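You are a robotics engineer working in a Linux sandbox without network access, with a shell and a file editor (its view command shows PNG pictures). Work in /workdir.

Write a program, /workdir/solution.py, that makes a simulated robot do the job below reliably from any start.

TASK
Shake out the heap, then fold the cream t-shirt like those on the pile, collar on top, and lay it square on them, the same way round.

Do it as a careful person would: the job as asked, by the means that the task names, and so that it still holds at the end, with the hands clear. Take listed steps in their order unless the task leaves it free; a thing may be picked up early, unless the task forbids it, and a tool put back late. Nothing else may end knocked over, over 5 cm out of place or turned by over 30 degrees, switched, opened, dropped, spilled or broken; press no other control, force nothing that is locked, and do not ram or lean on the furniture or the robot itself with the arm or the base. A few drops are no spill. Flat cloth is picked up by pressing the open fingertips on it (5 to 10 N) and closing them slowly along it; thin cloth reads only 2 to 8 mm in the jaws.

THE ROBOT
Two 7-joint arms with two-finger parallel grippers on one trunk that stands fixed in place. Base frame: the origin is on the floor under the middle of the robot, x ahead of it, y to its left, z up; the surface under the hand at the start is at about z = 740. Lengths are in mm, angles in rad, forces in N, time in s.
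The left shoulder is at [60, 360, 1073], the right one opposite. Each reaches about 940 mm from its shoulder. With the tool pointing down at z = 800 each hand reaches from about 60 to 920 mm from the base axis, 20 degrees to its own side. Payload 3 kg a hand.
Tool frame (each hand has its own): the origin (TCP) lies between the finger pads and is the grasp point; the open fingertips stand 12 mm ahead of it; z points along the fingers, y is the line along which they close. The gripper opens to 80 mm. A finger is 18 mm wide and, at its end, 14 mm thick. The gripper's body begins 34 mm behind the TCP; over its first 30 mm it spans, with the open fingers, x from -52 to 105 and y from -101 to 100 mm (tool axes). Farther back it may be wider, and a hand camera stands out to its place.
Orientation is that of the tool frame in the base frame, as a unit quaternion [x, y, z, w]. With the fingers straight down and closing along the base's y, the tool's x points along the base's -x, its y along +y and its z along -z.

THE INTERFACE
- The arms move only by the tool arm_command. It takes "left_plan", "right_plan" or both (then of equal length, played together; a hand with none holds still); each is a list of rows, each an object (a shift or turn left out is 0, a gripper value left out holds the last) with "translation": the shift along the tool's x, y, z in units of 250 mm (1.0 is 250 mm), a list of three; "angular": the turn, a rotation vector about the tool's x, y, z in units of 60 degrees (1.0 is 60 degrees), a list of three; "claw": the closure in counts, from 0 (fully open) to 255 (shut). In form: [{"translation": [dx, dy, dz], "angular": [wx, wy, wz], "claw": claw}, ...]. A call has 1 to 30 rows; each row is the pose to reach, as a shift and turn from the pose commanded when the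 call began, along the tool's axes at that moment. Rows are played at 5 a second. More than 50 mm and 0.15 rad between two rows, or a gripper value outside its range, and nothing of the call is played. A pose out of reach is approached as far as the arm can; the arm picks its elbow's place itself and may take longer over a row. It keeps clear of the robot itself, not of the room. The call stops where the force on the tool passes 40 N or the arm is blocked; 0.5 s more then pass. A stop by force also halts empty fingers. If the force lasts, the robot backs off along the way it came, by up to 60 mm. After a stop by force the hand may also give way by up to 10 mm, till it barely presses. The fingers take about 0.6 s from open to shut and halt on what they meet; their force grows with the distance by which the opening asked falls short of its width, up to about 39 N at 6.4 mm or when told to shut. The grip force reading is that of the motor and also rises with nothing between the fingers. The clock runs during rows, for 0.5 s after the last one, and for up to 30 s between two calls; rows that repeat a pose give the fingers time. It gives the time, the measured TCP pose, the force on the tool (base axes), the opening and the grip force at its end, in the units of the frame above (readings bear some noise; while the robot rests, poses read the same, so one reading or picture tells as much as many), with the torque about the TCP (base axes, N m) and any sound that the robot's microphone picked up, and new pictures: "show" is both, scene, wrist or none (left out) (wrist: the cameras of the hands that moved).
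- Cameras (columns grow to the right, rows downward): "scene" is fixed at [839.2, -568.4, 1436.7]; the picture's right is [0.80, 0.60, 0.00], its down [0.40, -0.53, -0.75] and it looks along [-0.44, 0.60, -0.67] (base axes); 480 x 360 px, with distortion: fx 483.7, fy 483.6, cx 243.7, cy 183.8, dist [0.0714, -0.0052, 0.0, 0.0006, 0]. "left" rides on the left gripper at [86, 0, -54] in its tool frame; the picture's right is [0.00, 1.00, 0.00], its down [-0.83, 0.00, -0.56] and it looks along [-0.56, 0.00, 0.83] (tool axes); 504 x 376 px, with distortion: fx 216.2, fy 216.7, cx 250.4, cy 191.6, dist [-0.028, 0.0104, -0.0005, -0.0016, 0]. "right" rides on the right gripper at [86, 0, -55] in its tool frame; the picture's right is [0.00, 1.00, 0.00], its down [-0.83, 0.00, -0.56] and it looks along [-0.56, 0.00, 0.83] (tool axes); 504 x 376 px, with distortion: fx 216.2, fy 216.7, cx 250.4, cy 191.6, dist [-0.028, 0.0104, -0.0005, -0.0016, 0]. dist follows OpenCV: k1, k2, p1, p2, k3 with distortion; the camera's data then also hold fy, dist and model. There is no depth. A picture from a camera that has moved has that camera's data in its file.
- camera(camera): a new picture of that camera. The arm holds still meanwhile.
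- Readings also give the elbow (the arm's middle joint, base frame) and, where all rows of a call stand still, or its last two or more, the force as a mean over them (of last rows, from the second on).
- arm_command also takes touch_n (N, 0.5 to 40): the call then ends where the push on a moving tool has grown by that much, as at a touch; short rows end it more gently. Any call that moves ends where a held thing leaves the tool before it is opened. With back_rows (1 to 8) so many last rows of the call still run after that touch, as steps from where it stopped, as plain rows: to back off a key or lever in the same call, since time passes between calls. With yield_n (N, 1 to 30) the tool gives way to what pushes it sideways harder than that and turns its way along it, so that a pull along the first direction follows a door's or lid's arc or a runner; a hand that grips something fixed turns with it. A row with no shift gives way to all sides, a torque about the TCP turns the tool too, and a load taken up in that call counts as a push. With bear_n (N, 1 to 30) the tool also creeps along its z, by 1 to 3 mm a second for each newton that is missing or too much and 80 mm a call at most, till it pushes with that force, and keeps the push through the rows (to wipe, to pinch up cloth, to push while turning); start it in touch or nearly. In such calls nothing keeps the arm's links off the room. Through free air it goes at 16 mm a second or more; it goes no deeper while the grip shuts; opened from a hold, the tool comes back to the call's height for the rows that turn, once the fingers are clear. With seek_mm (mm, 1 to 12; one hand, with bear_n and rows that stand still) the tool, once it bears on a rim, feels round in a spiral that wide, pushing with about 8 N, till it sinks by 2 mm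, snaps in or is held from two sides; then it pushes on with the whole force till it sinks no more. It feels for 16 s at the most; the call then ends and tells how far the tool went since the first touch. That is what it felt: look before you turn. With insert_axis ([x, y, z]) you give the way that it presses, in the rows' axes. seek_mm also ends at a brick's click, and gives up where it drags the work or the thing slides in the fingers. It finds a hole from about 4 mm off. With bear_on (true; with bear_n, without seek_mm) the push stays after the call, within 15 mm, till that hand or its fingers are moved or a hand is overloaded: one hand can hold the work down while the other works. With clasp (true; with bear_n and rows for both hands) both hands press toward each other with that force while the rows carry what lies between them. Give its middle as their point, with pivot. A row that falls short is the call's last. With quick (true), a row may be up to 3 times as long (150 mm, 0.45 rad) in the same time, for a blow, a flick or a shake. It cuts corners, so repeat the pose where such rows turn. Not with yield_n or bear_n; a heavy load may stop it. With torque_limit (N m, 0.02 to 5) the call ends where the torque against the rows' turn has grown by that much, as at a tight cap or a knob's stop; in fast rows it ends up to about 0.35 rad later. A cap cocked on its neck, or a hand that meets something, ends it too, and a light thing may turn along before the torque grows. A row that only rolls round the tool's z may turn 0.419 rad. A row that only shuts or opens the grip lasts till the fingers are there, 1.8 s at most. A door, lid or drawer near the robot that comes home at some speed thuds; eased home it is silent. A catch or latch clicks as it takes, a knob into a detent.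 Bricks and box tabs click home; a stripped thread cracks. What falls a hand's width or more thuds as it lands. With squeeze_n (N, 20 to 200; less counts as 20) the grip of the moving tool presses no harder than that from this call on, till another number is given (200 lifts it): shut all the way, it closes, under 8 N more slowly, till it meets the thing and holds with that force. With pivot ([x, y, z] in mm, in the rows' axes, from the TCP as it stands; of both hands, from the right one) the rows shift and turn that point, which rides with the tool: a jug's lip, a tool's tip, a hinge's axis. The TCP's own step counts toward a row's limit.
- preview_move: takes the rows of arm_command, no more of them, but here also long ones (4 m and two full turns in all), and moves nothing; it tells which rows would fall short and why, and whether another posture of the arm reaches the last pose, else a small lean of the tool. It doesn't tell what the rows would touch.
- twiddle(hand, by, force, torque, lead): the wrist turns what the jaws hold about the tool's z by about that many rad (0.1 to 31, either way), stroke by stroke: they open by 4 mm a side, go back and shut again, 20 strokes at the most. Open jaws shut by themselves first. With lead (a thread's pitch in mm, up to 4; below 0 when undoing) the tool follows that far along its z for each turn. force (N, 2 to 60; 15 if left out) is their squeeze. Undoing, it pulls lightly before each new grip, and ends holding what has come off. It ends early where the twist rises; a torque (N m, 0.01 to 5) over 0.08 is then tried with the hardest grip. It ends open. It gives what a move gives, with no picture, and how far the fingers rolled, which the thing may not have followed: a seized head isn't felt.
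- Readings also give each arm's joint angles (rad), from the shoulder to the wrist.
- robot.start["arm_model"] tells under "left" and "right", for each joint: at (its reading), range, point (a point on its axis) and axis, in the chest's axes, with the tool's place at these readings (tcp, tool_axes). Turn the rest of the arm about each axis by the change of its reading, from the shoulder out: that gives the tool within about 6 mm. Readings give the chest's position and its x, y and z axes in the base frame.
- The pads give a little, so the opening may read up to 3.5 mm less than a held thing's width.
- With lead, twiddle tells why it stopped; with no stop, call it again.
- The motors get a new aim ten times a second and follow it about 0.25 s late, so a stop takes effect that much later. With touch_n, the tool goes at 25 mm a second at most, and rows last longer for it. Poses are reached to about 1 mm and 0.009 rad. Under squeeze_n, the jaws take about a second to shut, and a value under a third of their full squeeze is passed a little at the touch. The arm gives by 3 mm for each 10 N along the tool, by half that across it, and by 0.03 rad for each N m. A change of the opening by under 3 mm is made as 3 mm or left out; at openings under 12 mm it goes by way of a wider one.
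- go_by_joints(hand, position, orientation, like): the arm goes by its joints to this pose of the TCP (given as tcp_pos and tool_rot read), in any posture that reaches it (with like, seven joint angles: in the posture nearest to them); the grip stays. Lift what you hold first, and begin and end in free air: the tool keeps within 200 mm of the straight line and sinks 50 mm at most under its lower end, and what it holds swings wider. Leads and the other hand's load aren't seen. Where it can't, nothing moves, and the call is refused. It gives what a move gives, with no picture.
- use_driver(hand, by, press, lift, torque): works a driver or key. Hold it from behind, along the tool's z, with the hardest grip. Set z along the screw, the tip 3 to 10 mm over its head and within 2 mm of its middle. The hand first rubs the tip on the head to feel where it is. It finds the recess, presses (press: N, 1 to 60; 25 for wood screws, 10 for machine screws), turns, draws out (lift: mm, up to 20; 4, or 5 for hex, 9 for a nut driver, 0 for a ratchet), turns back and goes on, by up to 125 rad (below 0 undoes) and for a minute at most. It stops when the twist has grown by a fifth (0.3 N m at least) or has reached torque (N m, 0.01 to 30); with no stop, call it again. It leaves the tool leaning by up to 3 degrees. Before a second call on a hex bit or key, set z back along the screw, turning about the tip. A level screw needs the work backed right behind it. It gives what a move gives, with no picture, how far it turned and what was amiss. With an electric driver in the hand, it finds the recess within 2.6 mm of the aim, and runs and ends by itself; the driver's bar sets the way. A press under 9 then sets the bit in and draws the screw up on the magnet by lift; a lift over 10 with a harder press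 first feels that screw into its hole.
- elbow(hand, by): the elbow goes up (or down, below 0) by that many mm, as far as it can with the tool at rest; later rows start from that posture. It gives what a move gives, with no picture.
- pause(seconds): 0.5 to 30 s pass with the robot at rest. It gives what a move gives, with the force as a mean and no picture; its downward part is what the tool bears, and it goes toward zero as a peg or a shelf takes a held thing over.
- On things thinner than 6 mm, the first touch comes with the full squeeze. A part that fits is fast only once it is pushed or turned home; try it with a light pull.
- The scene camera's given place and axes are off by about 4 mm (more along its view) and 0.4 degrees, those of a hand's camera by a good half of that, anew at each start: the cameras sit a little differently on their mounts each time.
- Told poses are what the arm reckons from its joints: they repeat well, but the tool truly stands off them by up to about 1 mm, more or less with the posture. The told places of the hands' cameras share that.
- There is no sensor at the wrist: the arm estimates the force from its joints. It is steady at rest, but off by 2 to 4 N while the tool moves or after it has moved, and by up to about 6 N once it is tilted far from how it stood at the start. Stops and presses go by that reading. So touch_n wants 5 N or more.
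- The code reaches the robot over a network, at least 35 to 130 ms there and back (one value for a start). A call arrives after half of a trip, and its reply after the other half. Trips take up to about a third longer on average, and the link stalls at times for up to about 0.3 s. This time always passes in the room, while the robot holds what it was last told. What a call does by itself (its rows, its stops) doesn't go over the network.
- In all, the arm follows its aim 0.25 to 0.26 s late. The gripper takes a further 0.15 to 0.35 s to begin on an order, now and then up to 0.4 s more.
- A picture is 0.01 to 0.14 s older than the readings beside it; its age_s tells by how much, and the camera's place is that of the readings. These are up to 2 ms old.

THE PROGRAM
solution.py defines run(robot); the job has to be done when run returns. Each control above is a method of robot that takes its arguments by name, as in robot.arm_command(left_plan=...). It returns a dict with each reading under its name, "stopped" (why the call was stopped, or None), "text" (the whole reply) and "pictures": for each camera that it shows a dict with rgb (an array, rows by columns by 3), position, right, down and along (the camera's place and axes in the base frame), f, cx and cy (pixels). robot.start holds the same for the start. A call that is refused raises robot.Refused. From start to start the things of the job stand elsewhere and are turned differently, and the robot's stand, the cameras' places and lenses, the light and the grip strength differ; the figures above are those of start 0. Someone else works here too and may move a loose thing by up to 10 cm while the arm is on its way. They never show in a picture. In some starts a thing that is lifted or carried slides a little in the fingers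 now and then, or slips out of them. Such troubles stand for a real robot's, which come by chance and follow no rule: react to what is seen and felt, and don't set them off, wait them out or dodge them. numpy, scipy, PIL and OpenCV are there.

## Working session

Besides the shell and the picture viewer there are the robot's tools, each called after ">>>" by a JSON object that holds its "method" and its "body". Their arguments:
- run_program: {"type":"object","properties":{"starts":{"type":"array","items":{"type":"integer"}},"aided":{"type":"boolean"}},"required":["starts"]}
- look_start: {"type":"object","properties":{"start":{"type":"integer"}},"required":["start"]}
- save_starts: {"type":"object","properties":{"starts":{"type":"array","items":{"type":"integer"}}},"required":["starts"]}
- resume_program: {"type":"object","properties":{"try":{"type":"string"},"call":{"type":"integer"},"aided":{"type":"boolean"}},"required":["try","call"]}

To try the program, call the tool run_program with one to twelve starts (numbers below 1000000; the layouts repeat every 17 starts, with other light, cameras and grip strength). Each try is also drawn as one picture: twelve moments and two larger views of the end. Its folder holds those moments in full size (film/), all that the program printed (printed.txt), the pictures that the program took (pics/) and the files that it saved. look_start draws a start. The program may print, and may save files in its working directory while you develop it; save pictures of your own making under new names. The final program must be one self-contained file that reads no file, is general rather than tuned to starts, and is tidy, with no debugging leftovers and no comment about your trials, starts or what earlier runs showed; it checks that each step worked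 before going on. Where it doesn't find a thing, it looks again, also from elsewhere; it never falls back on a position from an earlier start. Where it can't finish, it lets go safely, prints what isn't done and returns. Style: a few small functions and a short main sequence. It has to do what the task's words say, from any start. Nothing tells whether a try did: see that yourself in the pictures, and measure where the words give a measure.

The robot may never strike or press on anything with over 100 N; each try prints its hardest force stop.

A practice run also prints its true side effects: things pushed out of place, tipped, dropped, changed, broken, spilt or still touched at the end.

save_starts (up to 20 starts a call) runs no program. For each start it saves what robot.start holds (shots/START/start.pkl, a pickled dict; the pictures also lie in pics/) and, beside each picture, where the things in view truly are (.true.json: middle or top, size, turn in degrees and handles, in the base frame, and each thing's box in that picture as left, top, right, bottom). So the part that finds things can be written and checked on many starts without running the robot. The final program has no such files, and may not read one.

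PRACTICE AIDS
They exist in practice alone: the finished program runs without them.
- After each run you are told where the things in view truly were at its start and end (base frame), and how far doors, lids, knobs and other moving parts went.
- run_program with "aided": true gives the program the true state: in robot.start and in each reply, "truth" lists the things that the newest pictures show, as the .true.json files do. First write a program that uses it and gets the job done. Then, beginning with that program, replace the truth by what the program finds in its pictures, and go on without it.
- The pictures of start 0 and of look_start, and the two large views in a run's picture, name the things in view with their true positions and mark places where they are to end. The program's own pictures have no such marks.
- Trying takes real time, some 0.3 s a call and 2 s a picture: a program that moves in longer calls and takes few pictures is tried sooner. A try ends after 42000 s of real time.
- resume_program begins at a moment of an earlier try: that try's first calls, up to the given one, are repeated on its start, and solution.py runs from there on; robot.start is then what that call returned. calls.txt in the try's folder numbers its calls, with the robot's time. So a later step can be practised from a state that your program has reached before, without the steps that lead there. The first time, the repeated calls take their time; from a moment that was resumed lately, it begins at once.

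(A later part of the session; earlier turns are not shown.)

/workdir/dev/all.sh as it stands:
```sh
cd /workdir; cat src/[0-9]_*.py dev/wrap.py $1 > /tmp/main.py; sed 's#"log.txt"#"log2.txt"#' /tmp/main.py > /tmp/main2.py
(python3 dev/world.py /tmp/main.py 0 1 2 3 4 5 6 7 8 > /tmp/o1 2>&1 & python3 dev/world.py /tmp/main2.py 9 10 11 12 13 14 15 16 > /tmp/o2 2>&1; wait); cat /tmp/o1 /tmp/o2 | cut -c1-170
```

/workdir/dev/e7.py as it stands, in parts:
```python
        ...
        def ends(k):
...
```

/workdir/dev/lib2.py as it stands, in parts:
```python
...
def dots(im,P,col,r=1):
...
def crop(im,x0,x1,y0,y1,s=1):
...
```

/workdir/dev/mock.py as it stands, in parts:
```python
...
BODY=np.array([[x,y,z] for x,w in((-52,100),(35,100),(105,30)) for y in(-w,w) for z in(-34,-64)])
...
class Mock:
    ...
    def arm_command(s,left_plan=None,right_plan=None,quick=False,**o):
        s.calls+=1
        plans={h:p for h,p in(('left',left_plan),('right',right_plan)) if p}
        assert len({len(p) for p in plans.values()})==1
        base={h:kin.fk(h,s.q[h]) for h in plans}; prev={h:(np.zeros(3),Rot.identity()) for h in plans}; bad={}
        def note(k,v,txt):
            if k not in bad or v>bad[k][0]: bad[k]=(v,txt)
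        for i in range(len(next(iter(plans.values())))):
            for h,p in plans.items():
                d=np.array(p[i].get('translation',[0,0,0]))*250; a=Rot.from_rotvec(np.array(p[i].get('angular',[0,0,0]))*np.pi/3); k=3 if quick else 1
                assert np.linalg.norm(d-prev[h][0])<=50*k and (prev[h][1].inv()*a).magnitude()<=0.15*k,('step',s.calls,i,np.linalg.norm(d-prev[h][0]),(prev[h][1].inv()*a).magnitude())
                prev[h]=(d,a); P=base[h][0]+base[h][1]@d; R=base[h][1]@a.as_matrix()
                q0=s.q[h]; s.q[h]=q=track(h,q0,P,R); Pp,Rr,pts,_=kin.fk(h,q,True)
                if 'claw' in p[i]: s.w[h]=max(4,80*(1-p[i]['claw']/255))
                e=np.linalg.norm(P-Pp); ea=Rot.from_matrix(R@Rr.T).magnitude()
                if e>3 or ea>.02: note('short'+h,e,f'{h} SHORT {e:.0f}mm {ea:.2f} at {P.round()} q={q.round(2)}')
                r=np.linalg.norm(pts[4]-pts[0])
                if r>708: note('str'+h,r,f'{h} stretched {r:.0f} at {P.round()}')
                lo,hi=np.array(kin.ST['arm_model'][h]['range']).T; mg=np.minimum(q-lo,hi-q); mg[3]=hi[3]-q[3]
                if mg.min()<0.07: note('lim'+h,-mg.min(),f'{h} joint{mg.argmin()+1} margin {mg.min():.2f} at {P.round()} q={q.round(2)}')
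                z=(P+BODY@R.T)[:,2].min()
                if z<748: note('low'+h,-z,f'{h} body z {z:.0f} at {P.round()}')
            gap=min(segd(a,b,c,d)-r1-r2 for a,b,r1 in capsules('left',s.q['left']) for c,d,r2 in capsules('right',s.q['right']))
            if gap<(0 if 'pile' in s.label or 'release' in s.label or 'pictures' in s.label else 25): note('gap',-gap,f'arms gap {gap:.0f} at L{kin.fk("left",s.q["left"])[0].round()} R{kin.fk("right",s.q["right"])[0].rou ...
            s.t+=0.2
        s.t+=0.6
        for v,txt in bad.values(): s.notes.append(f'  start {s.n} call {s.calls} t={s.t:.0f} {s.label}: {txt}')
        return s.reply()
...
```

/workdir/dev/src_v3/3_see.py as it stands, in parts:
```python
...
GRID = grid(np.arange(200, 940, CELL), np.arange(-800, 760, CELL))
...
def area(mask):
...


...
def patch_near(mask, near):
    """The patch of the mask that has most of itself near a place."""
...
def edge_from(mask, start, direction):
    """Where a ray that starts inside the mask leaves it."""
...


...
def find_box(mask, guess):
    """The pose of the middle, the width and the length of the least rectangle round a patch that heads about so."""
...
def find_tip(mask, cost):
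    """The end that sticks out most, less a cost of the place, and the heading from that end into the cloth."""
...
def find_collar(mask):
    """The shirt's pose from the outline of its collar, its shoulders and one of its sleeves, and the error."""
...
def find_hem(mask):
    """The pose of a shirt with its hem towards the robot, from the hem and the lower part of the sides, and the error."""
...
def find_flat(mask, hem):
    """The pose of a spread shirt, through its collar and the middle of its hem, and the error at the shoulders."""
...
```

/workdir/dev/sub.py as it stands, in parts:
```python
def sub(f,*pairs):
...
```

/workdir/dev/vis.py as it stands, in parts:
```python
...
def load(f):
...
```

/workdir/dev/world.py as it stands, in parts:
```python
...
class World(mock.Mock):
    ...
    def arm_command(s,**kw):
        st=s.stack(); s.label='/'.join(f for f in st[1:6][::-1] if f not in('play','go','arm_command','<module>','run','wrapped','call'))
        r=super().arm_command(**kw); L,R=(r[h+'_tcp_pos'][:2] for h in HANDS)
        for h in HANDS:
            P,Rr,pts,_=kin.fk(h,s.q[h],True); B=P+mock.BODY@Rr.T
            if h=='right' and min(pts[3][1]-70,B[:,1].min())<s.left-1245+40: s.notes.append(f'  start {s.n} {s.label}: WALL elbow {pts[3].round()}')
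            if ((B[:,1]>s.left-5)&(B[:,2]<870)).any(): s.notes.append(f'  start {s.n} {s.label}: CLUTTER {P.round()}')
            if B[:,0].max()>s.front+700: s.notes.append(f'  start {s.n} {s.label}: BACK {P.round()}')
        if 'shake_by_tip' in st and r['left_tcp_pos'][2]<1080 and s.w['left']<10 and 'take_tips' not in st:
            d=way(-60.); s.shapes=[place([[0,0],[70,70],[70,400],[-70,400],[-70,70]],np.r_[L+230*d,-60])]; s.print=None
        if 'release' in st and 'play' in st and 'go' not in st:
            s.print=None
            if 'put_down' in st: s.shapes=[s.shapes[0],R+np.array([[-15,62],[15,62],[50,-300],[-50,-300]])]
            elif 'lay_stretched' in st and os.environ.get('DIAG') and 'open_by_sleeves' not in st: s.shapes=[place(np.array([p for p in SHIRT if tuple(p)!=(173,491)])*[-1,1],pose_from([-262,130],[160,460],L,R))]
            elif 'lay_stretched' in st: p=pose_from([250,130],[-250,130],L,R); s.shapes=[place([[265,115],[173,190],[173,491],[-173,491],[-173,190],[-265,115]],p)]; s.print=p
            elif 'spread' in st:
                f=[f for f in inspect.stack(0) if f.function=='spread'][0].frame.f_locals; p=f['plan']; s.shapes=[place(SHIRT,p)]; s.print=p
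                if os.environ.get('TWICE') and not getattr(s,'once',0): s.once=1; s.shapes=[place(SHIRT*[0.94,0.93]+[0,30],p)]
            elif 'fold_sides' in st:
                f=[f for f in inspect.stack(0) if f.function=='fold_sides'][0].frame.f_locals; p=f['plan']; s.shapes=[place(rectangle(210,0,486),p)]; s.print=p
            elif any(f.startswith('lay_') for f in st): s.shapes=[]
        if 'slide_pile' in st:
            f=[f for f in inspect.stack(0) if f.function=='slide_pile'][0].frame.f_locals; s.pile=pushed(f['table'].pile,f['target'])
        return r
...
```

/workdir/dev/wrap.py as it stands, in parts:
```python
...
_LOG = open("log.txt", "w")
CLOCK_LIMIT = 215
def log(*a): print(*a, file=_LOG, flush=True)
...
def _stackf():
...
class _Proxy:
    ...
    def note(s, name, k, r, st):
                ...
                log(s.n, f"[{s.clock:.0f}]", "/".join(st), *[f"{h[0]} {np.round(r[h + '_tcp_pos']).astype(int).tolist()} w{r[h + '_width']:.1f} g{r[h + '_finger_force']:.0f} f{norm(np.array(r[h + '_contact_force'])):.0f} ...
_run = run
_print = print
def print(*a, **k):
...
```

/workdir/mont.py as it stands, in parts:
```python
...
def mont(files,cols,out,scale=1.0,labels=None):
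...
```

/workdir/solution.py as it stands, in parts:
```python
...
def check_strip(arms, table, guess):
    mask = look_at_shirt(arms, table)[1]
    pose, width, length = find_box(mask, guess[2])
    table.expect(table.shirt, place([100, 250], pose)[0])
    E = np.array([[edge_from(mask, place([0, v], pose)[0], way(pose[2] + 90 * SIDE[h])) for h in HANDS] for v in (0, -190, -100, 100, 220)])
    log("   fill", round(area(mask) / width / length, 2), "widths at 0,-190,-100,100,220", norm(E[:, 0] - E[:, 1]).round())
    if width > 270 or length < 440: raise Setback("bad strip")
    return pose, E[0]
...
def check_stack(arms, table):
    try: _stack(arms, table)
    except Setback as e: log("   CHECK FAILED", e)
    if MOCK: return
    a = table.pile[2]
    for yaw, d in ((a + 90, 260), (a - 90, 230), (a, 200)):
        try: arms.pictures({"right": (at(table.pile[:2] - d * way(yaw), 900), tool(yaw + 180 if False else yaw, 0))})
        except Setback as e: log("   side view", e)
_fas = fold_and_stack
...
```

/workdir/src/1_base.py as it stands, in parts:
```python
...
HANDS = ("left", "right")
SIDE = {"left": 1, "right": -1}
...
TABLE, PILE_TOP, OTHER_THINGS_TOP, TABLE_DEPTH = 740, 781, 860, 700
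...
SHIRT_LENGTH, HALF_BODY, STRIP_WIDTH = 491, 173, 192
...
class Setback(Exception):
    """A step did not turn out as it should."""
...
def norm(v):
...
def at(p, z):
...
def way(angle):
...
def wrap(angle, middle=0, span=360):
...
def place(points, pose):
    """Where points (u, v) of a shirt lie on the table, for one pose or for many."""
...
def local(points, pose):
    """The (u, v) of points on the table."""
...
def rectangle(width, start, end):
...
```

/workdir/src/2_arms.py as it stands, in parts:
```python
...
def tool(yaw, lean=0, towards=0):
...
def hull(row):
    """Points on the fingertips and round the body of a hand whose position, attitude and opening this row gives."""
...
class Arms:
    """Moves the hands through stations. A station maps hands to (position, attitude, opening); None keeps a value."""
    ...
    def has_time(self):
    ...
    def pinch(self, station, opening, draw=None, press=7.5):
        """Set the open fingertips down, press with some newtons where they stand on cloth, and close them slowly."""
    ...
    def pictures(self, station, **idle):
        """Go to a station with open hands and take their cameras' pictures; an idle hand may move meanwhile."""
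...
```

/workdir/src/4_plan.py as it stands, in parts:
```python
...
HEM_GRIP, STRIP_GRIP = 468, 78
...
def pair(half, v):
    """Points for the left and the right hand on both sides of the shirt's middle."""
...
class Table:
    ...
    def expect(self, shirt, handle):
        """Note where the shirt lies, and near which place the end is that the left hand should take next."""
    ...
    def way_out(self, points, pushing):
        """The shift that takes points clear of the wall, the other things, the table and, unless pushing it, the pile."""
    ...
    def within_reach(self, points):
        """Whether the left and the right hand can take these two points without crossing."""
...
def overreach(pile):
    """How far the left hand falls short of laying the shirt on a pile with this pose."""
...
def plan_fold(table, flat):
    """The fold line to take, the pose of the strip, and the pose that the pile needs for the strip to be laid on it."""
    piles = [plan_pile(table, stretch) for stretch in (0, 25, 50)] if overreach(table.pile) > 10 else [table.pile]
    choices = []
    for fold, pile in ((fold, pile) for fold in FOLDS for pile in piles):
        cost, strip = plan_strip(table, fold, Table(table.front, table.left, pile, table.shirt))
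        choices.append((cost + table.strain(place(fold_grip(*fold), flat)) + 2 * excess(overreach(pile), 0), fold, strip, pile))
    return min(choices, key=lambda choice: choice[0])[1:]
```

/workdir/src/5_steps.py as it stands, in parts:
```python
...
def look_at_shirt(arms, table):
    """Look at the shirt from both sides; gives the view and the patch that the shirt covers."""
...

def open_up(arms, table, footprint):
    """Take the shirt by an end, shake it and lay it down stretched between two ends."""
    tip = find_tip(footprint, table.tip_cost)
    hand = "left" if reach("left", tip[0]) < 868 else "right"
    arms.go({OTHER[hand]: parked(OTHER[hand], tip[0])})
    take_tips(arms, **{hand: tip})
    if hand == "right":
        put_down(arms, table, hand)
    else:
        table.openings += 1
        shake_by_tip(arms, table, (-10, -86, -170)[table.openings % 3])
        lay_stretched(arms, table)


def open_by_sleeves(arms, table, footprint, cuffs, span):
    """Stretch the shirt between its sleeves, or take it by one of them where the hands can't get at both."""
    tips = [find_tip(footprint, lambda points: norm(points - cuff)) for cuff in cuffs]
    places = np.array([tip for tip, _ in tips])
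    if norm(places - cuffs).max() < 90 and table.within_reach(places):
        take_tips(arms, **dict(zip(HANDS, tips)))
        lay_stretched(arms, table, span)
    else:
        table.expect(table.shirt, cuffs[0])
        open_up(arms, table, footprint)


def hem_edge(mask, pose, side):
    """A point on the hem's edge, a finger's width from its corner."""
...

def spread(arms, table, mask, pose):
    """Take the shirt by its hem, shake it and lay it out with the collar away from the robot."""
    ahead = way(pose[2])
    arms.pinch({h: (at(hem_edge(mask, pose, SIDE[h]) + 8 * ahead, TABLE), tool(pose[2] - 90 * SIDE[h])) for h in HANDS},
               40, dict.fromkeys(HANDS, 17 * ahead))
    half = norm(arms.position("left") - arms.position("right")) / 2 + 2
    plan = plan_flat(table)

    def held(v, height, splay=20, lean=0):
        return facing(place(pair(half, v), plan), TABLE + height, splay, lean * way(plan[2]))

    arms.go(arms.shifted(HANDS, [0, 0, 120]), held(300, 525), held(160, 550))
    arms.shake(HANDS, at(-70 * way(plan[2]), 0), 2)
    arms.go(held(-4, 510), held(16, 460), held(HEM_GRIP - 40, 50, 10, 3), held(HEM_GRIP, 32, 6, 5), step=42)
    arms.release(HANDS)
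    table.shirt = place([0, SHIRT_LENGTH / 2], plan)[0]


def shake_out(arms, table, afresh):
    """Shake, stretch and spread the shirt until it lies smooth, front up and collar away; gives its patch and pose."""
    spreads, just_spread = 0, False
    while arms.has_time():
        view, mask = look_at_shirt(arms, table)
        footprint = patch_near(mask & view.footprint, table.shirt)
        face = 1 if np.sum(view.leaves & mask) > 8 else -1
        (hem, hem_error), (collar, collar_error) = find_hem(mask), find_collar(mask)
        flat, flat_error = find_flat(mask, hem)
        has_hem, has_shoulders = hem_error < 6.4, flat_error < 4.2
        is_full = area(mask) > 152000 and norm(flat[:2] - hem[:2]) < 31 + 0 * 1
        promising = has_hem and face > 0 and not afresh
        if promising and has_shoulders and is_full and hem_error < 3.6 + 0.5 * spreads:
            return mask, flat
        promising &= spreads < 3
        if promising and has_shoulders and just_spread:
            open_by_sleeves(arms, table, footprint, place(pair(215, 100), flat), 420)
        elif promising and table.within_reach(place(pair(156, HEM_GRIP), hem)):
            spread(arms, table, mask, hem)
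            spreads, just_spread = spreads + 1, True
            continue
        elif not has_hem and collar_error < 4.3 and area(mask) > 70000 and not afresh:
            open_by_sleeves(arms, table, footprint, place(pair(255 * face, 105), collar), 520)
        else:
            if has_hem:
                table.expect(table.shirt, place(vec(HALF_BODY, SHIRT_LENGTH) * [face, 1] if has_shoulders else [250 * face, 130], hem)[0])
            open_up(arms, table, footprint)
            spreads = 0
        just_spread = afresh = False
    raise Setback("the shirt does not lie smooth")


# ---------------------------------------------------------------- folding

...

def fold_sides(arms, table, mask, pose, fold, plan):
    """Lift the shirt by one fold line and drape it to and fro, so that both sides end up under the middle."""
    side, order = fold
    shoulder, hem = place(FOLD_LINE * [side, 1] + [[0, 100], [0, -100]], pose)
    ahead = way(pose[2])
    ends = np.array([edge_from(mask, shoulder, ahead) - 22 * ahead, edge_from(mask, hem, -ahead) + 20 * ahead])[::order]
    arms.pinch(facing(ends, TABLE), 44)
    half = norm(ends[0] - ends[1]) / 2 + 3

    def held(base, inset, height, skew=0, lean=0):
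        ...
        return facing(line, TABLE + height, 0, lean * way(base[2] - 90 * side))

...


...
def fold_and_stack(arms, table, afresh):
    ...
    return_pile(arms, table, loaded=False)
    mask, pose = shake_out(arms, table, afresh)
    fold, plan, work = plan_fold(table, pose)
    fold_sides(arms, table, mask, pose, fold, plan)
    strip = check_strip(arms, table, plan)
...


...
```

```bash
cd /workdir && cat > /tmp/edit5.py <<'E'
exec(open('/workdir/dev/sub.py').read())
s=open('src/5_steps.py').read()
a=s.index('def shake_out('); b=s.index('# ---------------------------------------------------------------- folding')
s=s[:a]+'''def shake_out(arms, table, afresh):
    """Shake, stretch and spread the shirt until it lies smooth, front up and collar away; tells how it lies then."""
    spreads, just_spread = 0, False
    while arms.has_time():
        lie = Lie(*look_at_shirt(arms, table))
        if lie.is_smooth(0.5 * spreads) and not afresh:
            return lie
        promising = lie.shows_hem and lie.face > 0 and spreads < 3 and not afresh
        if promising and lie.shows_shoulders and just_spread:
            open_by_sleeves(arms, table, lie, place(pair(215, 100), lie.by_shoulders), 420)
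        elif promising and table.within_reach(place(pair(156, HEM_GRIP), lie.by_hem)):
            spread(arms, table, lie)
            spreads, just_spread = spreads + 1, True
            continue
        elif lie.shows_sleeve and not afresh:
            open_by_sleeves(arms, table, lie, place(pair(255 * lie.face, 105), lie.by_sleeve), 520)
        else:
            open_up(arms, table, lie, lie.best_end())
            spreads = 0
        just_spread = afresh = False
    raise Setback("the shirt does not lie smooth")


'''+s[b:]
open('src/5_steps.py','w').write(s)
sub('src/5_steps.py',
('''def open_up(arms, table, footprint):
    """Take the shirt by an end, shake it and lay it down stretched between two ends."""
    tip = find_tip(footprint, table.tip_cost)
''','''def open_up(arms, table, lie, end):
    """Take the shirt by an end, shake it and lay it down stretched between two ends."""
    if end is not None:
        table.expect(table.shirt, end)
    tip = find_tip(lie.footprint, table.tip_cost)
'''),
('def open_by_sleeves(arms, table, footprint, cuffs, span):','def open_by_sleeves(arms, table, lie, cuffs, span):'),
('find_tip(footprint, lambda points: norm(points - cuff))','find_tip(lie.footprint, lambda points: norm(points - cuff))'),
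('''        table.expect(table.shirt, cuffs[0])
        open_up(arms, table, footprint)''','''        open_up(arms, table, lie, cuffs[0])'''),
('''def spread(arms, table, mask, pose):
    """Take the shirt by its hem, shake it and lay it out with the collar away from the robot."""
    ahead = way(pose[2])
    arms.pinch({h: (at(hem_edge(mask, pose, SIDE[h]) + 8 * ahead, TABLE), tool(pose[2] - 90 * SIDE[h])) for h in HANDS},
               40, dict.fromkeys(HANDS, 17 * ahead))''','''def spread(arms, table, lie):
    """Take the shirt by its hem, shake it and lay it out with the collar away from the robot."""
    pose, ahead = lie.by_hem, way(lie.by_hem[2])
    arms.pinch({h: (at(hem_edge(lie.mask, pose, SIDE[h]) + 8 * ahead, TABLE), tool(pose[2] - 90 * SIDE[h])) for h in HANDS},
               40, dict.fromkeys(HANDS, 17 * ahead))'''),
('''def fold_sides(arms, table, mask, pose, fold, plan):''','''def fold_sides(arms, table, lie, fold, plan):'''),
('''    side, order = fold
    shoulder''','''    (side, order), mask, pose = fold, lie.mask, lie.by_shoulders
    shoulder'''),
('''    mask, pose = shake_out(arms, table, afresh)
    fold, plan, work = plan_fold(table, pose)
    fold_sides(arms, table, mask, pose, fold, plan)''','''    lie = shake_out(arms, table, afresh)
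    fold, plan, work = plan_fold(table, lie.by_shoulders)
    fold_sides(arms, table, lie, fold, plan)'''))
sub('src/4_plan.py',('if overreach(table.pile) > 10 else','if overreach(table.pile) > 20 else'))
open('src/3_see.py','a').write('''class Lie:
    """How the shirt lies: the face that is up, and its pose by the hem, the shoulders or a sleeve, where these show."""

    def __init__(self, view, mask):
        self.mask, self.footprint = mask, patch_near(mask & view.footprint, GRID[mask].mean(0))
        self.face = 1 if np.sum(view.leaves & mask) > 8 else -1
        self.by_hem, self.hem_error = find_hem(mask)
        self.by_shoulders, shoulder_error = find_flat(mask, self.by_hem)
        self.by_sleeve, sleeve_error = find_collar(mask)
        self.shows_hem = self.hem_error < 6.4
        self.shows_shoulders = self.shows_hem and shoulder_error < 4.2
        self.shows_sleeve = not self.shows_hem and sleeve_error < 4.3 and area(mask) > 70000

    def is_smooth(self, slack):
        """Whether it lies front up, at its full size and with a straight hem."""
        is_full = area(self.mask) > 152000 and local(self.by_shoulders[:2], self.by_hem)[1] < 30
        return self.face > 0 and self.shows_shoulders and is_full and self.hem_error < 3.6 + slack

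    def best_end(self):
        """The end to take with the left hand so that the front comes up, if the outline tells it."""
        if self.shows_hem:
            u, v = (HALF_BODY, SHIRT_LENGTH) if self.shows_shoulders else (250, 130)
            return place([u * self.face, v], self.by_hem)[0]


''')
E
python3 /tmp/edit5.py; tail -42 src/3_see.py | head -20
cat > dev/x1.py <<'E'

def check_strip(arms, table, guess):
    mask = look_at_shirt(arms, table)[1]
    pose, width, length = find_box(mask, guess[2])
    table.expect(table.shirt, place([100, 250], pose)[0])
    E = np.array([[edge_from(mask, place([0, v], pose)[0], way(pose[2] + 90 * SIDE[h])) for h in HANDS] for v in (0, -190, -100, 100, 220)])
    log("   fill", round(area(mask) / width / length, 2), "box", round(width), round(length), "widths at 0,-190,-100,100,220", norm(E[:, 0] - E[:, 1]).round())
    if width > 250 or length < 440: raise Setback("bad strip")
    return pose, E[0]
_stack = check_stack
def check_stack(arms, table):
    try: _stack(arms, table)
    except Setback as e: log("   CHECK FAILED", e)
    if MOCK: return
    a = table.pile[2]
    for yaw, d in ((a + 90, 290), (a, 250)):
        try: arms.pictures({"right": (at(table.pile[:2] - d * way(yaw), 900), tool(yaw, 15, yaw))})
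        except Setback as e: log("   side view", e)
MOCK = "kin" in _sys.modules
E
python3 - <<'E'
exec(open('/workdir/dev/sub.py').read())
sub('/workdir/dev/world.py',("place(rectangle(210,0,486),p)","place(rectangle(192,0,486),p)"),
("            if B[:,0].max()>s.front+700: s.notes.append(f'  start {s.n} {s.label}: BACK {P.round()}')\n",""))
sub('/workdir/dev/mock.py',("                z=(P+BODY@R.T)[:,2].min()\n","                z=(P+BODY@R.T)[:,2].min(); bx=max((P+BODY@R.T)[:,0].max(),(P-210*R[:,2])[0]+60)-getattr(s,'front',999)\n                if bx>702: note('back'+h,bx,f'{h} BACK {bx:.0f} at {P.round()}')\n"))
sub('/workdir/dev/wrap.py',("CLOCK_LIMIT = 215","CLOCK_LIMIT = 300"),
("_run = run\n",'''_cleared = Arms.cleared
def _noting(self, paths, pushing, longest):
    out = _cleared(self, paths, pushing, longest)
    for h, rows in paths.items():
        S = np.array([self.table.way_out(hull(r), pushing) for r in rows]) if self.table else np.zeros((1, 3))
        S[:, 2] *= rows[:, 2] > TABLE + 17
        if abs(S).max() > 3: log("   guard", h, S[np.argmax(norm(S))].round(), "at", rows[np.argmax(norm(S)), :3].round(), [f for f in _stackf() if f not in ("_noting", "play", "go", "_stackf")][0], "rows", len(rows), len(out[h]))
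    return out
Arms.cleared = _noting
_run = run
'''))
E
bash dev/all.sh dev/x1.py
```

```text
def find_hem(mask):
    """The pose of a shirt with its hem towards the robot, from the hem and the lower part of the sides, and the error."""
    poses = np.array([[*p, a] for p in rim(mask)[::3] for a in range(-44, 45, 4)])
    half = trace([[HALF_BODY, -190], [HALF_BODY, 0], [0, 0]], 12)
    pose, error = fit(mask, np.vstack([half, half * [-1, 1]]), [[-130, -230], [0, -280], [130, -230]], poses)
    return np.r_[place([0, -SHIRT_LENGTH], pose)[0], pose[2]], error


def find_flat(mask, hem):
    """The pose of a spread shirt, through its collar and the middle of its hem, and the error at the shoulders."""
    half = trace(NECK_TO_SLEEVE[:5], 7)[:-3]
    poses = hem + grid(range(-40, 41, 8), range(-40, 41, 8), range(-9, 10, 3)).reshape(-1, 3)
    neck, error = fit(mask, np.vstack([half, half * [-1, 1]]), [0, 100], poses)
    return np.r_[neck[:2], heading(neck[:2] - place([0, SHIRT_LENGTH], hem)[0])], error


class Lie:
    """How the shirt lies: the face that is up, and its pose by the hem, the shoulders or a sleeve, where these show."""

Traceback (most recent call last):
  File "/tmp/main.py", line 212, in go
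    self.play({h: np.stack([np.interp(times, marks, c) for c in np.transpose(route)], 1) for h, route in routes.items()},
    ~~~~~~~~~^^^^^^^^^^^^^^^^^^^^^^^^^^^^^^^^^^^^^^^^^^^^^^^^^^^^^^^^^^^^^^^^^^^^^^^^^^^^^^^^^^^^^^^^^^^^^^^^^^^^^^^^^^^^
  File "/tmp/main.py", line 176, in play
    paths = self.cleared(paths, pushing, 149 if "quick" in options else 49.5)
  File "/tmp/main.py", line 1012, in _noting
    S[:, 2] *= rows[:, 2] > TABLE + 17
ValueError: non-broadcastable output operand with shape (1,) doesn't match the broadcast shape (10,)
Traceback (most recent call last):
  File "/tmp/main.py", line 212, in go
    self.play({h: np.stack([np.interp(times, marks, c) for c in np.transpose(route)], 1) for h, route in routes.items()},
    ~~~~~~~~~^^^^^^^^^^^^^^^^^^^^^^^^^^^^^^^^^^^^^^^^^^^^^^^^^^^^^^^^^^^^^^^^^^^^^^^^^^^^^^^^^^^^^^^^^^^^^^^^^^^^^^^^^^^^
  File "/tmp/main.py", line 176, in play
    paths = self.cleared(paths, pushing, 149 if "quick" in options else 49.5)
  File "/tmp/main.py", line 1012, in _noting
    S[:, 2] *= rows[:, 2] > TABLE + 17
ValueError: non-broadcastable output operand with shape (1,) doesn't match the broadcast shape (9,)
Traceback (most recent call last):
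  File "/tmp/main.py", line 212, in go
    self.play({h: np.stack([np.interp(times, marks, c) for c in np.transpose(route)], 1) for h, route in routes.items()},
    ~~~~~~~~~^^^^^^^^^^^^^^^^^^^^^^^^^^^^^^^^^^^^^^^^^^^^^^^^^^^^^^^^^^^^^^^^^^^^^^^^^^^^^^^^^^^^^^^^^^^^^^^^^^^^^^^^^^^^
  File "/tmp/main.py", line 176, in play
    paths = self.cleared(paths, pushing, 149 if "quick" in options else 49.5)
  File "/tmp/main.py", line 1012, in _noting
    S[:, 2] *= rows[:, 2] > TABLE + 17
ValueError: non-broadcastable output operand with shape (1,) doesn't match the broadcast shape (8,)
Traceback (most recent call last):
  File "/tmp/main.py", line 212, in go
    self.play({h: np.stack([np.interp(times, marks, c) for c in np.transpose(route)], 1) for h, route in routes.items()},
    ~~~~~~~~~^^^^^^^^^^^^^^^^^^^^^^^^^^^^^^^^^^^^^^^^^^^^^^^^^^^^^^^^^^^^^^^^^^^^^^^^^^^^^^^^^^^^^^^^^^^^^^^^^^^^^^^^^^^^
  File "/tmp/main.py", line 176, in play
    paths = self.cleared(paths, pushing, 149 if "quick" in options else 49.5)
  File "/tmp/main.py", line 1012, in _noting
    S[:, 2] *= rows[:, 2] > TABLE + 17
ValueError: non-broadcastable output operand with shape (1,) doesn't match the broadcast shape (9,)
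Traceback (most recent call last):
  File "/tmp/main.py", line 212, in go
    self.play({h: np.stack([np.interp(times, marks, c) for c in np.transpose(route)], 1) for h, route in routes.items()},
    ~~~~~~~~~^^^^^^^^^^^^^^^^^^^^^^^^^^^^^^^^^^^^^^^^^^^^^^^^^^^^^^^^^^^^^^^^^^^^^^^^^^^^^^^^^^^^^^^^^^^^^^^^^^^^^^^^^^^^
  File "/tmp/main.py", line 176, in play
    paths = self.cleared(paths, pushing, 149 if "quick" in options else 49.5)
  File "/tmp/main.py", line 1012, in _noting
    S[:, 2] *= rows[:, 2] > TABLE + 17
ValueError: non-broadcastable output operand with shape (1,) doesn't match the broadcast shape (8,)
Traceback (most recent call last):
  File "/tmp/main.py", line 212, in go
    self.play({h: np.stack([np.interp(times, marks, c) for c in np.transpose(route)], 1) for h, route in routes.items()},
    ~~~~~~~~~^^^^^^^^^^^^^^^^^^^^^^^^^^^^^^^^^^^^^^^^^^^^^^^^^^^^^^^^^^^^^^^^^^^^^^^^^^^^^^^^^^^^^^^^^^^^^^^^^^^^^^^^^^^^
  File "/tmp/main.py", line 176, in play
    paths = self.cleared(paths, pushing, 149 if "quick" in options else 49.5)
  File "/tmp/main.py", line 1012, in _noting
    S[:, 2] *= rows[:, 2] > TABLE + 17
ValueError: non-broadcastable output operand with shape (1,) doesn't match the broadcast shape (9,)
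Traceback (most recent call last):
  File "/tmp/main.py", line 212, in go
    self.play({h: np.stack([np.interp(times, marks, c) for c in np.transpose(route)], 1) for h, route in routes.items()},
    ~~~~~~~~~^^^^^^^^^^^^^^^^^^^^^^^^^^^^^^^^^^^^^^^^^^^^^^^^^^^^^^^^^^^^^^^^^^^^^^^^^^^^^^^^^^^^^^^^^^^^^^^^^^^^^^^^^^^^
  File "/tmp/main.py", line 176, in play
    paths = self.cleared(paths, pushing, 149 if "quick" in options else 49.5)
  File "/tmp/main.py", line 1012, in _noting
    S[:, 2] *= rows[:, 2] > TABLE + 17
ValueError: non-broadcastable output operand with shape (1,) doesn't match the broadcast shape (10,)
Traceback (most recent call last):
  File "/tmp/main.py", line 212, in go
    self.play({h: np.stack([np.interp(times, marks, c) for c in np.transpose(route)], 1) for h, route in routes.items()},
    ~~~~~~~~~^^^^^^^^^^^^^^^^^^^^^^^^^^^^^^^^^^^^^^^^^^^^^^^^^^^^^^^^^^^^^^^^^^^^^^^^^^^^^^^^^^^^^^^^^^^^^^^^^^^^^^^^^^^^
  File "/tmp/main.py", line 176, in play
    paths = self.cleared(paths, pushing, 149 if "quick" in options else 49.5)
  File "/tmp/main.py", line 1012, in _noting
    S[:, 2] *= rows[:, 2] > TABLE + 17
ValueError: non-broadcastable output operand with shape (1,) doesn't match the broadcast shape (10,)
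Traceback (most recent call last):
  File "/tmp/main.py", line 212, in go
    self.play({h: np.stack([np.interp(times, marks, c) for c in np.transpose(route)], 1) for h, route in routes.items()},
    ~~~~~~~~~^^^^^^^^^^^^^^^^^^^^^^^^^^^^^^^^^^^^^^^^^^^^^^^^^^^^^^^^^^^^^^^^^^^^^^^^^^^^^^^^^^^^^^^^^^^^^^^^^^^^^^^^^^^^
  File "/tmp/main.py", line 176, in play
    paths = self.cleared(paths, pushing, 149 if "quick" in options else 49.5)
  File "/tmp/main.py", line 1012, in _noting
    S[:, 2] *= rows[:, 2] > TABLE + 17
ValueError: non-broadcastable output operand with shape (1,) doesn't match the broadcast shape (11,)
FAILED 
start 0: 0s 0 calls
FAILED 
start 1: 0s 0 calls
FAILED 
start 2: 0s 0 calls
FAILED 
start 3: 0s 0 calls
FAILED 
start 4: 0s 0 calls
FAILED 
start 5: 0s 0 calls
FAILED 
start 6: 0s 0 calls
FAILED 
start 7: 0s 0 calls
FAILED 
start 8: 0s 0 calls
Traceback (most recent call last):
  File "/tmp/main2.py", line 212, in go
    self.play({h: np.stack([np.interp(times, marks, c) for c in np.transpose(route)], 1) for h, route in routes.items()},
    ~~~~~~~~~^^^^^^^^^^^^^^^^^^^^^^^^^^^^^^^^^^^^^^^^^^^^^^^^^^^^^^^^^^^^^^^^^^^^^^^^^^^^^^^^^^^^^^^^^^^^^^^^^^^^^^^^^^^^
  File "/tmp/main2.py", line 176, in play
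    paths = self.cleared(paths, pushing, 149 if "quick" in options else 49.5)
  File "/tmp/main2.py", line 1012, in _noting
    S[:, 2] *= rows[:, 2] > TABLE + 17
ValueError: non-broadcastable output operand with shape (1,) doesn't match the broadcast shape (9,)
Traceback (most recent call last):
  File "/tmp/main2.py", line 212, in go
    self.play({h: np.stack([np.interp(times, marks, c) for c in np.transpose(route)], 1) for h, route in routes.items()},
    ~~~~~~~~~^^^^^^^^^^^^^^^^^^^^^^^^^^^^^^^^^^^^^^^^^^^^^^^^^^^^^^^^^^^^^^^^^^^^^^^^^^^^^^^^^^^^^^^^^^^^^^^^^^^^^^^^^^^^
  File "/tmp/main2.py", line 176, in play
    paths = self.cleared(paths, pushing, 149 if "quick" in options else 49.5)
  File "/tmp/main2.py", line 1012, in _noting
    S[:, 2] *= rows[:, 2] > TABLE + 17
ValueError: non-broadcastable output operand with shape (1,) doesn't match the broadcast shape (11,)
Traceback (most recent call last):
  File "/tmp/main2.py", line 212, in go
    self.play({h: np.stack([np.interp(times, marks, c) for c in np.transpose(route)], 1) for h, route in routes.items()},
    ~~~~~~~~~^^^^^^^^^^^^^^^^^^^^^^^^^^^^^^^^^^^^^^^^^^^^^^^^^^^^^^^^^^^^^^^^^^^^^^^^^^^^^^^^^^^^^^^^^^^^^^^^^^^^^^^^^^^^
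  File "/tmp/main2.py", line 176, in play
    paths = self.cleared(paths, pushing, 149 if "quick" in options else 49.5)
  File "/tmp/main2.py", line 1012, in _noting
    S[:, 2] *= rows[:, 2] > TABLE + 17
ValueError: non-broadcastable output operand with shape (1,) doesn't match the broadcast shape (8,)
Traceback (most recent call last):
  File "/tmp/main2.py", line 212, in go
    self.play({h: np.stack([np.interp(times, marks, c) for c in np.transpose(route)], 1) for h, route in routes.items()},
    ~~~~~~~~~^^^^^^^^^^^^^^^^^^^^^^^^^^^^^^^^^^^^^^^^^^^^^^^^^^^^^^^^^^^^^^^^^^^^^^^^^^^^^^^^^^^^^^^^^^^^^^^^^^^^^^^^^^^^
  File "/tmp/main2.py", line 176, in play
    paths = self.cleared(paths, pushing, 149 if "quick" in options else 49.5)
  File "/tmp/main2.py", line 1012, in _noting
    S[:, 2] *= rows[:, 2] > TABLE + 17
ValueError: non-broadcastable output operand with shape (1,) doesn't match the broadcast shape (8,)
Traceback (most recent call last):
  File "/tmp/main2.py", line 212, in go
    self.play({h: np.stack([np.interp(times, marks, c) for c in np.transpose(route)], 1) for h, route in routes.items()},
    ~~~~~~~~~^^^^^^^^^^^^^^^^^^^^^^^^^^^^^^^^^^^^^^^^^^^^^^^^^^^^^^^^^^^^^^^^^^^^^^^^^^^^^^^^^^^^^^^^^^^^^^^^^^^^^^^^^^^^
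  File "/tmp/main2.py", line 176, in play
    paths = self.cleared(paths, pushing, 149 if "quick" in options else 49.5)
  File "/tmp/main2.py", line 1012, in _noting
    S[:, 2] *= rows[:, 2] > TABLE + 17
ValueError: non-broadcastable output operand with shape (1,) doesn't match the broadcast shape (8,)
Traceback (most recent call last):
  File "/tmp/main2.py", line 212, in go
    self.play({h: np.stack([np.interp(times, marks, c) for c in np.transpose(route)], 1) for h, route in routes.items()},
    ~~~~~~~~~^^^^^^^^^^^^^^^^^^^^^^^^^^^^^^^^^^^^^^^^^^^^^^^^^^^^^^^^^^^^^^^^^^^^^^^^^^^^^^^^^^^^^^^^^^^^^^^^^^^^^^^^^^^^
  File "/tmp/main2.py", line 176, in play
    paths = self.cleared(paths, pushing, 149 if "quick" in options else 49.5)
  File "/tmp/main2.py", line 1012, in _noting
    S[:, 2] *= rows[:, 2] > TABLE + 17
ValueError: non-broadcastable output operand with shape (1,) doesn't match the broadcast shape (8,)
Traceback (most recent call last):
  File "/tmp/main2.py", line 212, in go
    self.play({h: np.stack([np.interp(times, marks, c) for c in np.transpose(route)], 1) for h, route in routes.items()},
    ~~~~~~~~~^^^^^^^^^^^^^^^^^^^^^^^^^^^^^^^^^^^^^^^^^^^^^^^^^^^^^^^^^^^^^^^^^^^^^^^^^^^^^^^^^^^^^^^^^^^^^^^^^^^^^^^^^^^^
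  File "/tmp/main2.py", line 176, in play
    paths = self.cleared(paths, pushing, 149 if "quick" in options else 49.5)
  File "/tmp/main2.py", line 1012, in _noting
    S[:, 2] *= rows[:, 2] > TABLE + 17
ValueError: non-broadcastable output operand with shape (1,) doesn't match the broadcast shape (9,)
Traceback (most recent call last):
  File "/tmp/main2.py", line 212, in go
    self.play({h: np.stack([np.interp(times, marks, c) for c in np.transpose(route)], 1) for h, route in routes.items()},
    ~~~~~~~~~^^^^^^^^^^^^^^^^^^^^^^^^^^^^^^^^^^^^^^^^^^^^^^^^^^^^^^^^^^^^^^^^^^^^^^^^^^^^^^^^^^^^^^^^^^^^^^^^^^^^^^^^^^^^
  File "/tmp/main2.py", line 176, in play
    paths = self.cleared(paths, pushing, 149 if "quick" in options else 49.5)
  File "/tmp/main2.py", line 1012, in _noting
    S[:, 2] *= rows[:, 2] > TABLE + 17
ValueError: non-broadcastable output operand with shape (1,) doesn't match the broadcast shape (9,)
FAILED 
start 9: 0s 0 calls
FAILED 
start 10: 0s 0 calls
FAILED 
start 11: 0s 0 calls
FAILED 
start 12: 0s 0 calls
FAILED 
start 13: 0s 0 calls
FAILED 
start 14: 0s 0 calls
FAILED 
start 15: 0s 0 calls
FAILED 
start 16: 0s 0 calls
```

```bash
cd /workdir && sed -i 's/else np.zeros((1, 3))/else np.zeros((len(rows), 3))/' dev/wrap.py && sed -i 's/cut -c1-170/cut -c1-170 | head -${LINES_MAX:-70}/' dev/all.sh && bash dev/all.sh dev/x1.py; python3 - <<'E'
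s=open('/workdir/src/3_see.py').read()
print(repr(s[-60:]), s.count('\n\n\n\n'))
E
```

```text
The shirt lies folded on the pile.
start 0: 170s 87 calls
  start 0 call 79 t=151 release: arms gap -3 at L[ 387. -369.  888.] R[ 450. -516.  888.]
The shirt lies folded on the pile.
start 1: 166s 87 calls
  start 1 call 38 t=75 pictures: left joint1 margin 0.02 at [334.  97. 874.] q=[ 2.84  0.22 -1.93  2.84  0.58  0.32 -0.97]
The shirt lies folded on the pile.
start 2: 141s 74 calls
The shirt lies folded on the pile.
start 3: 186s 98 calls
The shirt lies folded on the pile.
start 4: 140s 73 calls
The shirt lies folded on the pile.
start 5: 174s 87 calls
The shirt lies folded on the pile.
start 6: 141s 73 calls
The shirt lies folded on the pile.
start 7: 135s 71 calls
  start 7 call 45 t=93 fold_sides: left joint4 margin 0.07 at [323. 276. 911.] q=[ 0.25 -0.46  0.12  2.97 -0.06  0.81  0.16]
The shirt lies folded on the pile.
start 8: 187s 97 calls
The shirt lies folded on the pile.
start 9: 136s 72 calls
The shirt lies folded on the pile.
start 10: 144s 71 calls
  start 10 call 44 t=95 fold_sides: arms gap 14 at L[ 747.  259. 1105.] R[ 317.  183. 1105.]
The shirt lies folded on the pile.
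start 11: 139s 73 calls
The shirt lies folded on the pile.
start 12: 170s 87 calls
  start 12 call 38 t=76 pictures: left joint1 margin 0.00 at [314.  84. 874.] q=[ 2.86  0.28 -1.86  2.84  0.67  0.34 -0.87]
The shirt lies folded on the pile.
start 13: 135s 72 calls
The shirt lies folded on the pile.
start 14: 136s 72 calls
The shirt lies folded on the pile.
start 15: 138s 72 calls
  start 15 call 45 t=92 fold_sides: left joint4 margin 0.07 at [301. 210. 911.] q=[ 0.35 -0.46  0.29  2.97  0.06  0.77  0.49]
The shirt lies folded on the pile.
start 16: 167s 87 calls
  start 16 call 38 t=76 pictures: left joint1 margin 0.00 at [314.  83. 874.] q=[ 2.86  0.27 -1.86  2.84  0.66  0.34 -0.87]
'         return place([u * self.face, v], self.by_hem)[0]\n\n\n' 0
```

```bash
cd /workdir && DIAG=1 bash dev/all.sh dev/x1.py | grep -v "lies folded\|fold_sides\|joint1"; TWICE=1 bash dev/all.sh dev/x1.py | grep -v "lies folded\|fold_sides\|joint1"; cat src/[0-9]_*.py dev/wrap.py dev/x1.py > /tmp/main.py; for k in 7 8 10 0; do echo "= $k"; DIAG=1 python3 dev/world.py /tmp/main.py $k >/dev/null; grep "guard\|plan_stretch" /tmp/mock/log.txt; done
```

```text
start 0: 194s 100 calls
  start 0 call 92 t=174 release: arms gap -3 at L[ 387. -369.  888.] R[ 450. -516.  888.]
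start 1: 187s 99 calls
start 2: 162s 86 calls
start 3: 207s 110 calls
start 4: 162s 85 calls
start 5: 195s 99 calls
start 6: 182s 93 calls
start 7: 156s 83 calls
start 8: 231s 118 calls
start 9: 157s 84 calls
start 10: 165s 83 calls
start 11: 181s 93 calls
start 12: 191s 99 calls
start 13: 156s 84 calls
start 14: 158s 84 calls
start 15: 159s 84 calls
start 16: 210s 108 calls
start 0: 238s 120 calls
  start 0 call 112 t=219 release: arms gap -3 at L[ 387. -369.  888.] R[ 450. -516.  888.]
start 1: 235s 120 calls
start 2: 209s 108 calls
start 3: 256s 132 calls
start 4: 209s 107 calls
start 5: 243s 120 calls
start 6: 207s 106 calls
start 7: 199s 103 calls
start 8: 255s 130 calls
start 9: 202s 105 calls
start 10: 214s 103 calls
  start 10 open_up: WALL elbow [   2. -465. 1377.]
  start 10 pinch: WALL elbow [   2. -465. 1377.]
  start 10 take_tips/pinch: WALL elbow [   2. -465. 1377.]
start 11: 207s 107 calls
start 12: 239s 120 calls
start 13: 201s 105 calls
start 14: 203s 105 calls
start 15: 202s 104 calls
start 16: 236s 120 calls
= 7
   * plan_stretch [696.0, 259.2, -15.0]
   * plan_stretch [696.0, 259.2, -15.0]
   guard right [0. 0. 7.] at [679. -19. 770.] fold_sides rows 21 21
= 8
   * plan_stretch [766.0, -250.4, 0.0]
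   * plan_stretch [766.0, -250.4, 0.0]
   guard left [  0. -14.  -0.] at [465.  10. 770.] fold_sides rows 20 20
= 10
   * plan_stretch [776.0, 278.6, -5.0]
   * plan_stretch [776.0, 278.6, -5.0]
   guard right [0. 0. 7.] at [423.  47. 770.] fold_sides rows 20 20
= 0
   * plan_stretch [766.0, -167.1, 0.0]
   * plan_stretch [766.0, -167.1, 0.0]
```

```bash
cd /workdir && TWICE=1 python3 dev/world.py /tmp/main.py 2 >/dev/null; grep -v "pic \|release" /tmp/mock/log.txt | sed -n 28,62p | cut -c1-140; cat > /tmp/t.py <<'E'
import pickle
exec(open('/workdir/dev/lib2.py').read())
R=sum((pickle.load(open(f'/tmp/looks_{r}.pkl','rb')) for r in ('025','026')),[])
ims=[];labs=[]
for r in R:
    if not any(h.startswith('spread') for h in r['hist'][-3:]): continue
    V=type('V',(),dict(footprint=r['foot'],leaves=r['leaves'])); lie=Lie(V,r['mask'])
    if lie.is_smooth(0.5) or not lie.shows_shoulders: print(r['n'],r['call'],lie.is_smooth(0.5),end='; '); continue
    cuffs=place(pair(215,100),lie.by_shoulders); im=r['im'].copy()
    for c in cuffs:
        t,a=find_tip(lie.footprint,lambda p:norm(p-c)); dots(im,t,(0,0,255),3); dots(im,t+20*way(a),(0,255,0),1); dots(im,c,(255,0,0),2)
    c=place([0,245],lie.by_shoulders)[0]; ims.append(cv2.resize(crop(im,200,920,c[1]-330,c[1]+330),(330,360))); labs.append(f"{r['n']} c{r['call']}")
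mont(ims,5,'/tmp/a.png',1,labs)
E
python3 /tmp/t.py
```

```text
27 [53] look_at_shirt l [560, 419, 1080] w80.0 g20 f0 r [560, 39, 1080] w80.0 g20 f0 
   * look_at_shirt (, <area 139128>)
   * find_hem ([850.0, 155.9, -15.1], 0.9)
   * find_flat ([762.7, 204.4, -11.6], 7.1)
   * find_collar ([416.1, 112.6, 229.7], 5.3)
30 [55] spread/pinch l [423, 431, 768] w39.8 g20 f0 r [342, 132, 768] w39.8 g20 f0 
31 [57] spread/pinch l [423, 431, 755] w39.8 g20 f0 r [342, 132, 755] w39.8 g20 f0 
32 [59] spread/pinch l [439, 427, 755] w4.0 g20 f0 r [359, 128, 755] w4.0 g20 f0 
   * plan_flat [816.0, 154.1, 5.0]
33 [63] spread l [643, 297, 1290] w4.0 g20 f0 r [670, -16, 1290] w4.0 g20 f0 
34 [65] spread/shake l [643, 297, 1290] w4.0 g20 f0 r [670, -16, 1290] w4.0 g20 f0 
35 [71] spread l [336, 270, 772] w4.0 g20 f0 r [363, -43, 772] w4.0 g20 f0 
38 [75] look_at_shirt l [551, 323, 1080] w80.0 g20 f0 r [551, -57, 1080] w80.0 g20 f0 
39 [77] look_at_shirt/unwind l [551, 323, 1080] w80.0 g20 f0 
40 [79] look_at_shirt/unwind r [551, -57, 1080] w80.0 g20 f0 
   * look_at_shirt (, <area 158968>)
   * find_hem ([818.8, 161.3, 4.8], 3.9)
   * find_flat ([787.0, 150.6, 3.8], 1.3)
   * find_collar ([793.5, 135.6, 4.2], 2.8)
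   * find_tip ([646.4, 372.8], -100.7)
   * find_tip ([689.3, -87.4], 113.2)
   * find_tip ([646.4, 372.8], -100.7)
43 [82] open_by_sleeves/open_up r [450, -300, 1120] w80.0 g20 f0 
44 [84] take_tips/pinch l [646, 373, 768] w52.1 g20 f0 
45 [85] take_tips/pinch l [646, 373, 755] w52.1 g20 f0 
46 [87] take_tips/pinch l [646, 369, 755] w4.0 g20 f0 
47 [92] open_up/shake_by_tip l [547, 84, 1400] w4.0 g20 f0 r [450, -300, 1120] w80.0 g20 f0 
48 [94] shake_by_tip/shake l [547, 84, 1400] w4.0 g20 f0 
49 [97] open_up/shake_by_tip l [530, 283, 1070] w4.0 g20 f0 
50 [100] open_up/shake_by_tip r [563, -95, 1040] w80.0 g20 f0 
   * find_tip ([635.7, 98.4], 119.1)
52 [102] take_tips/pinch r [636, 98, 768] w52.1 g20 f0 
53 [104] take_tips/pinch r [636, 98, 755] w52.1 g20 f0 
54 [106] take_tips/pinch r [634, 102, 755] w4.0 g20 f0 
   * plan_stretch [726.0, 190.1, -15.0]
204 40 True; 205 40 True; 206 41 True; 206 59 True; 206 79 True; 211 40 False; 211 52 True; 214 40 False; 214 51 False; 216 47 True; 216 58 True; 217 39 True; 217 51 True; 218 39 True; 220 40 True; 221 40 True; 222 40 True; 224 84 True; 226 40 True; 227 54 True; 233 39 True; 
```

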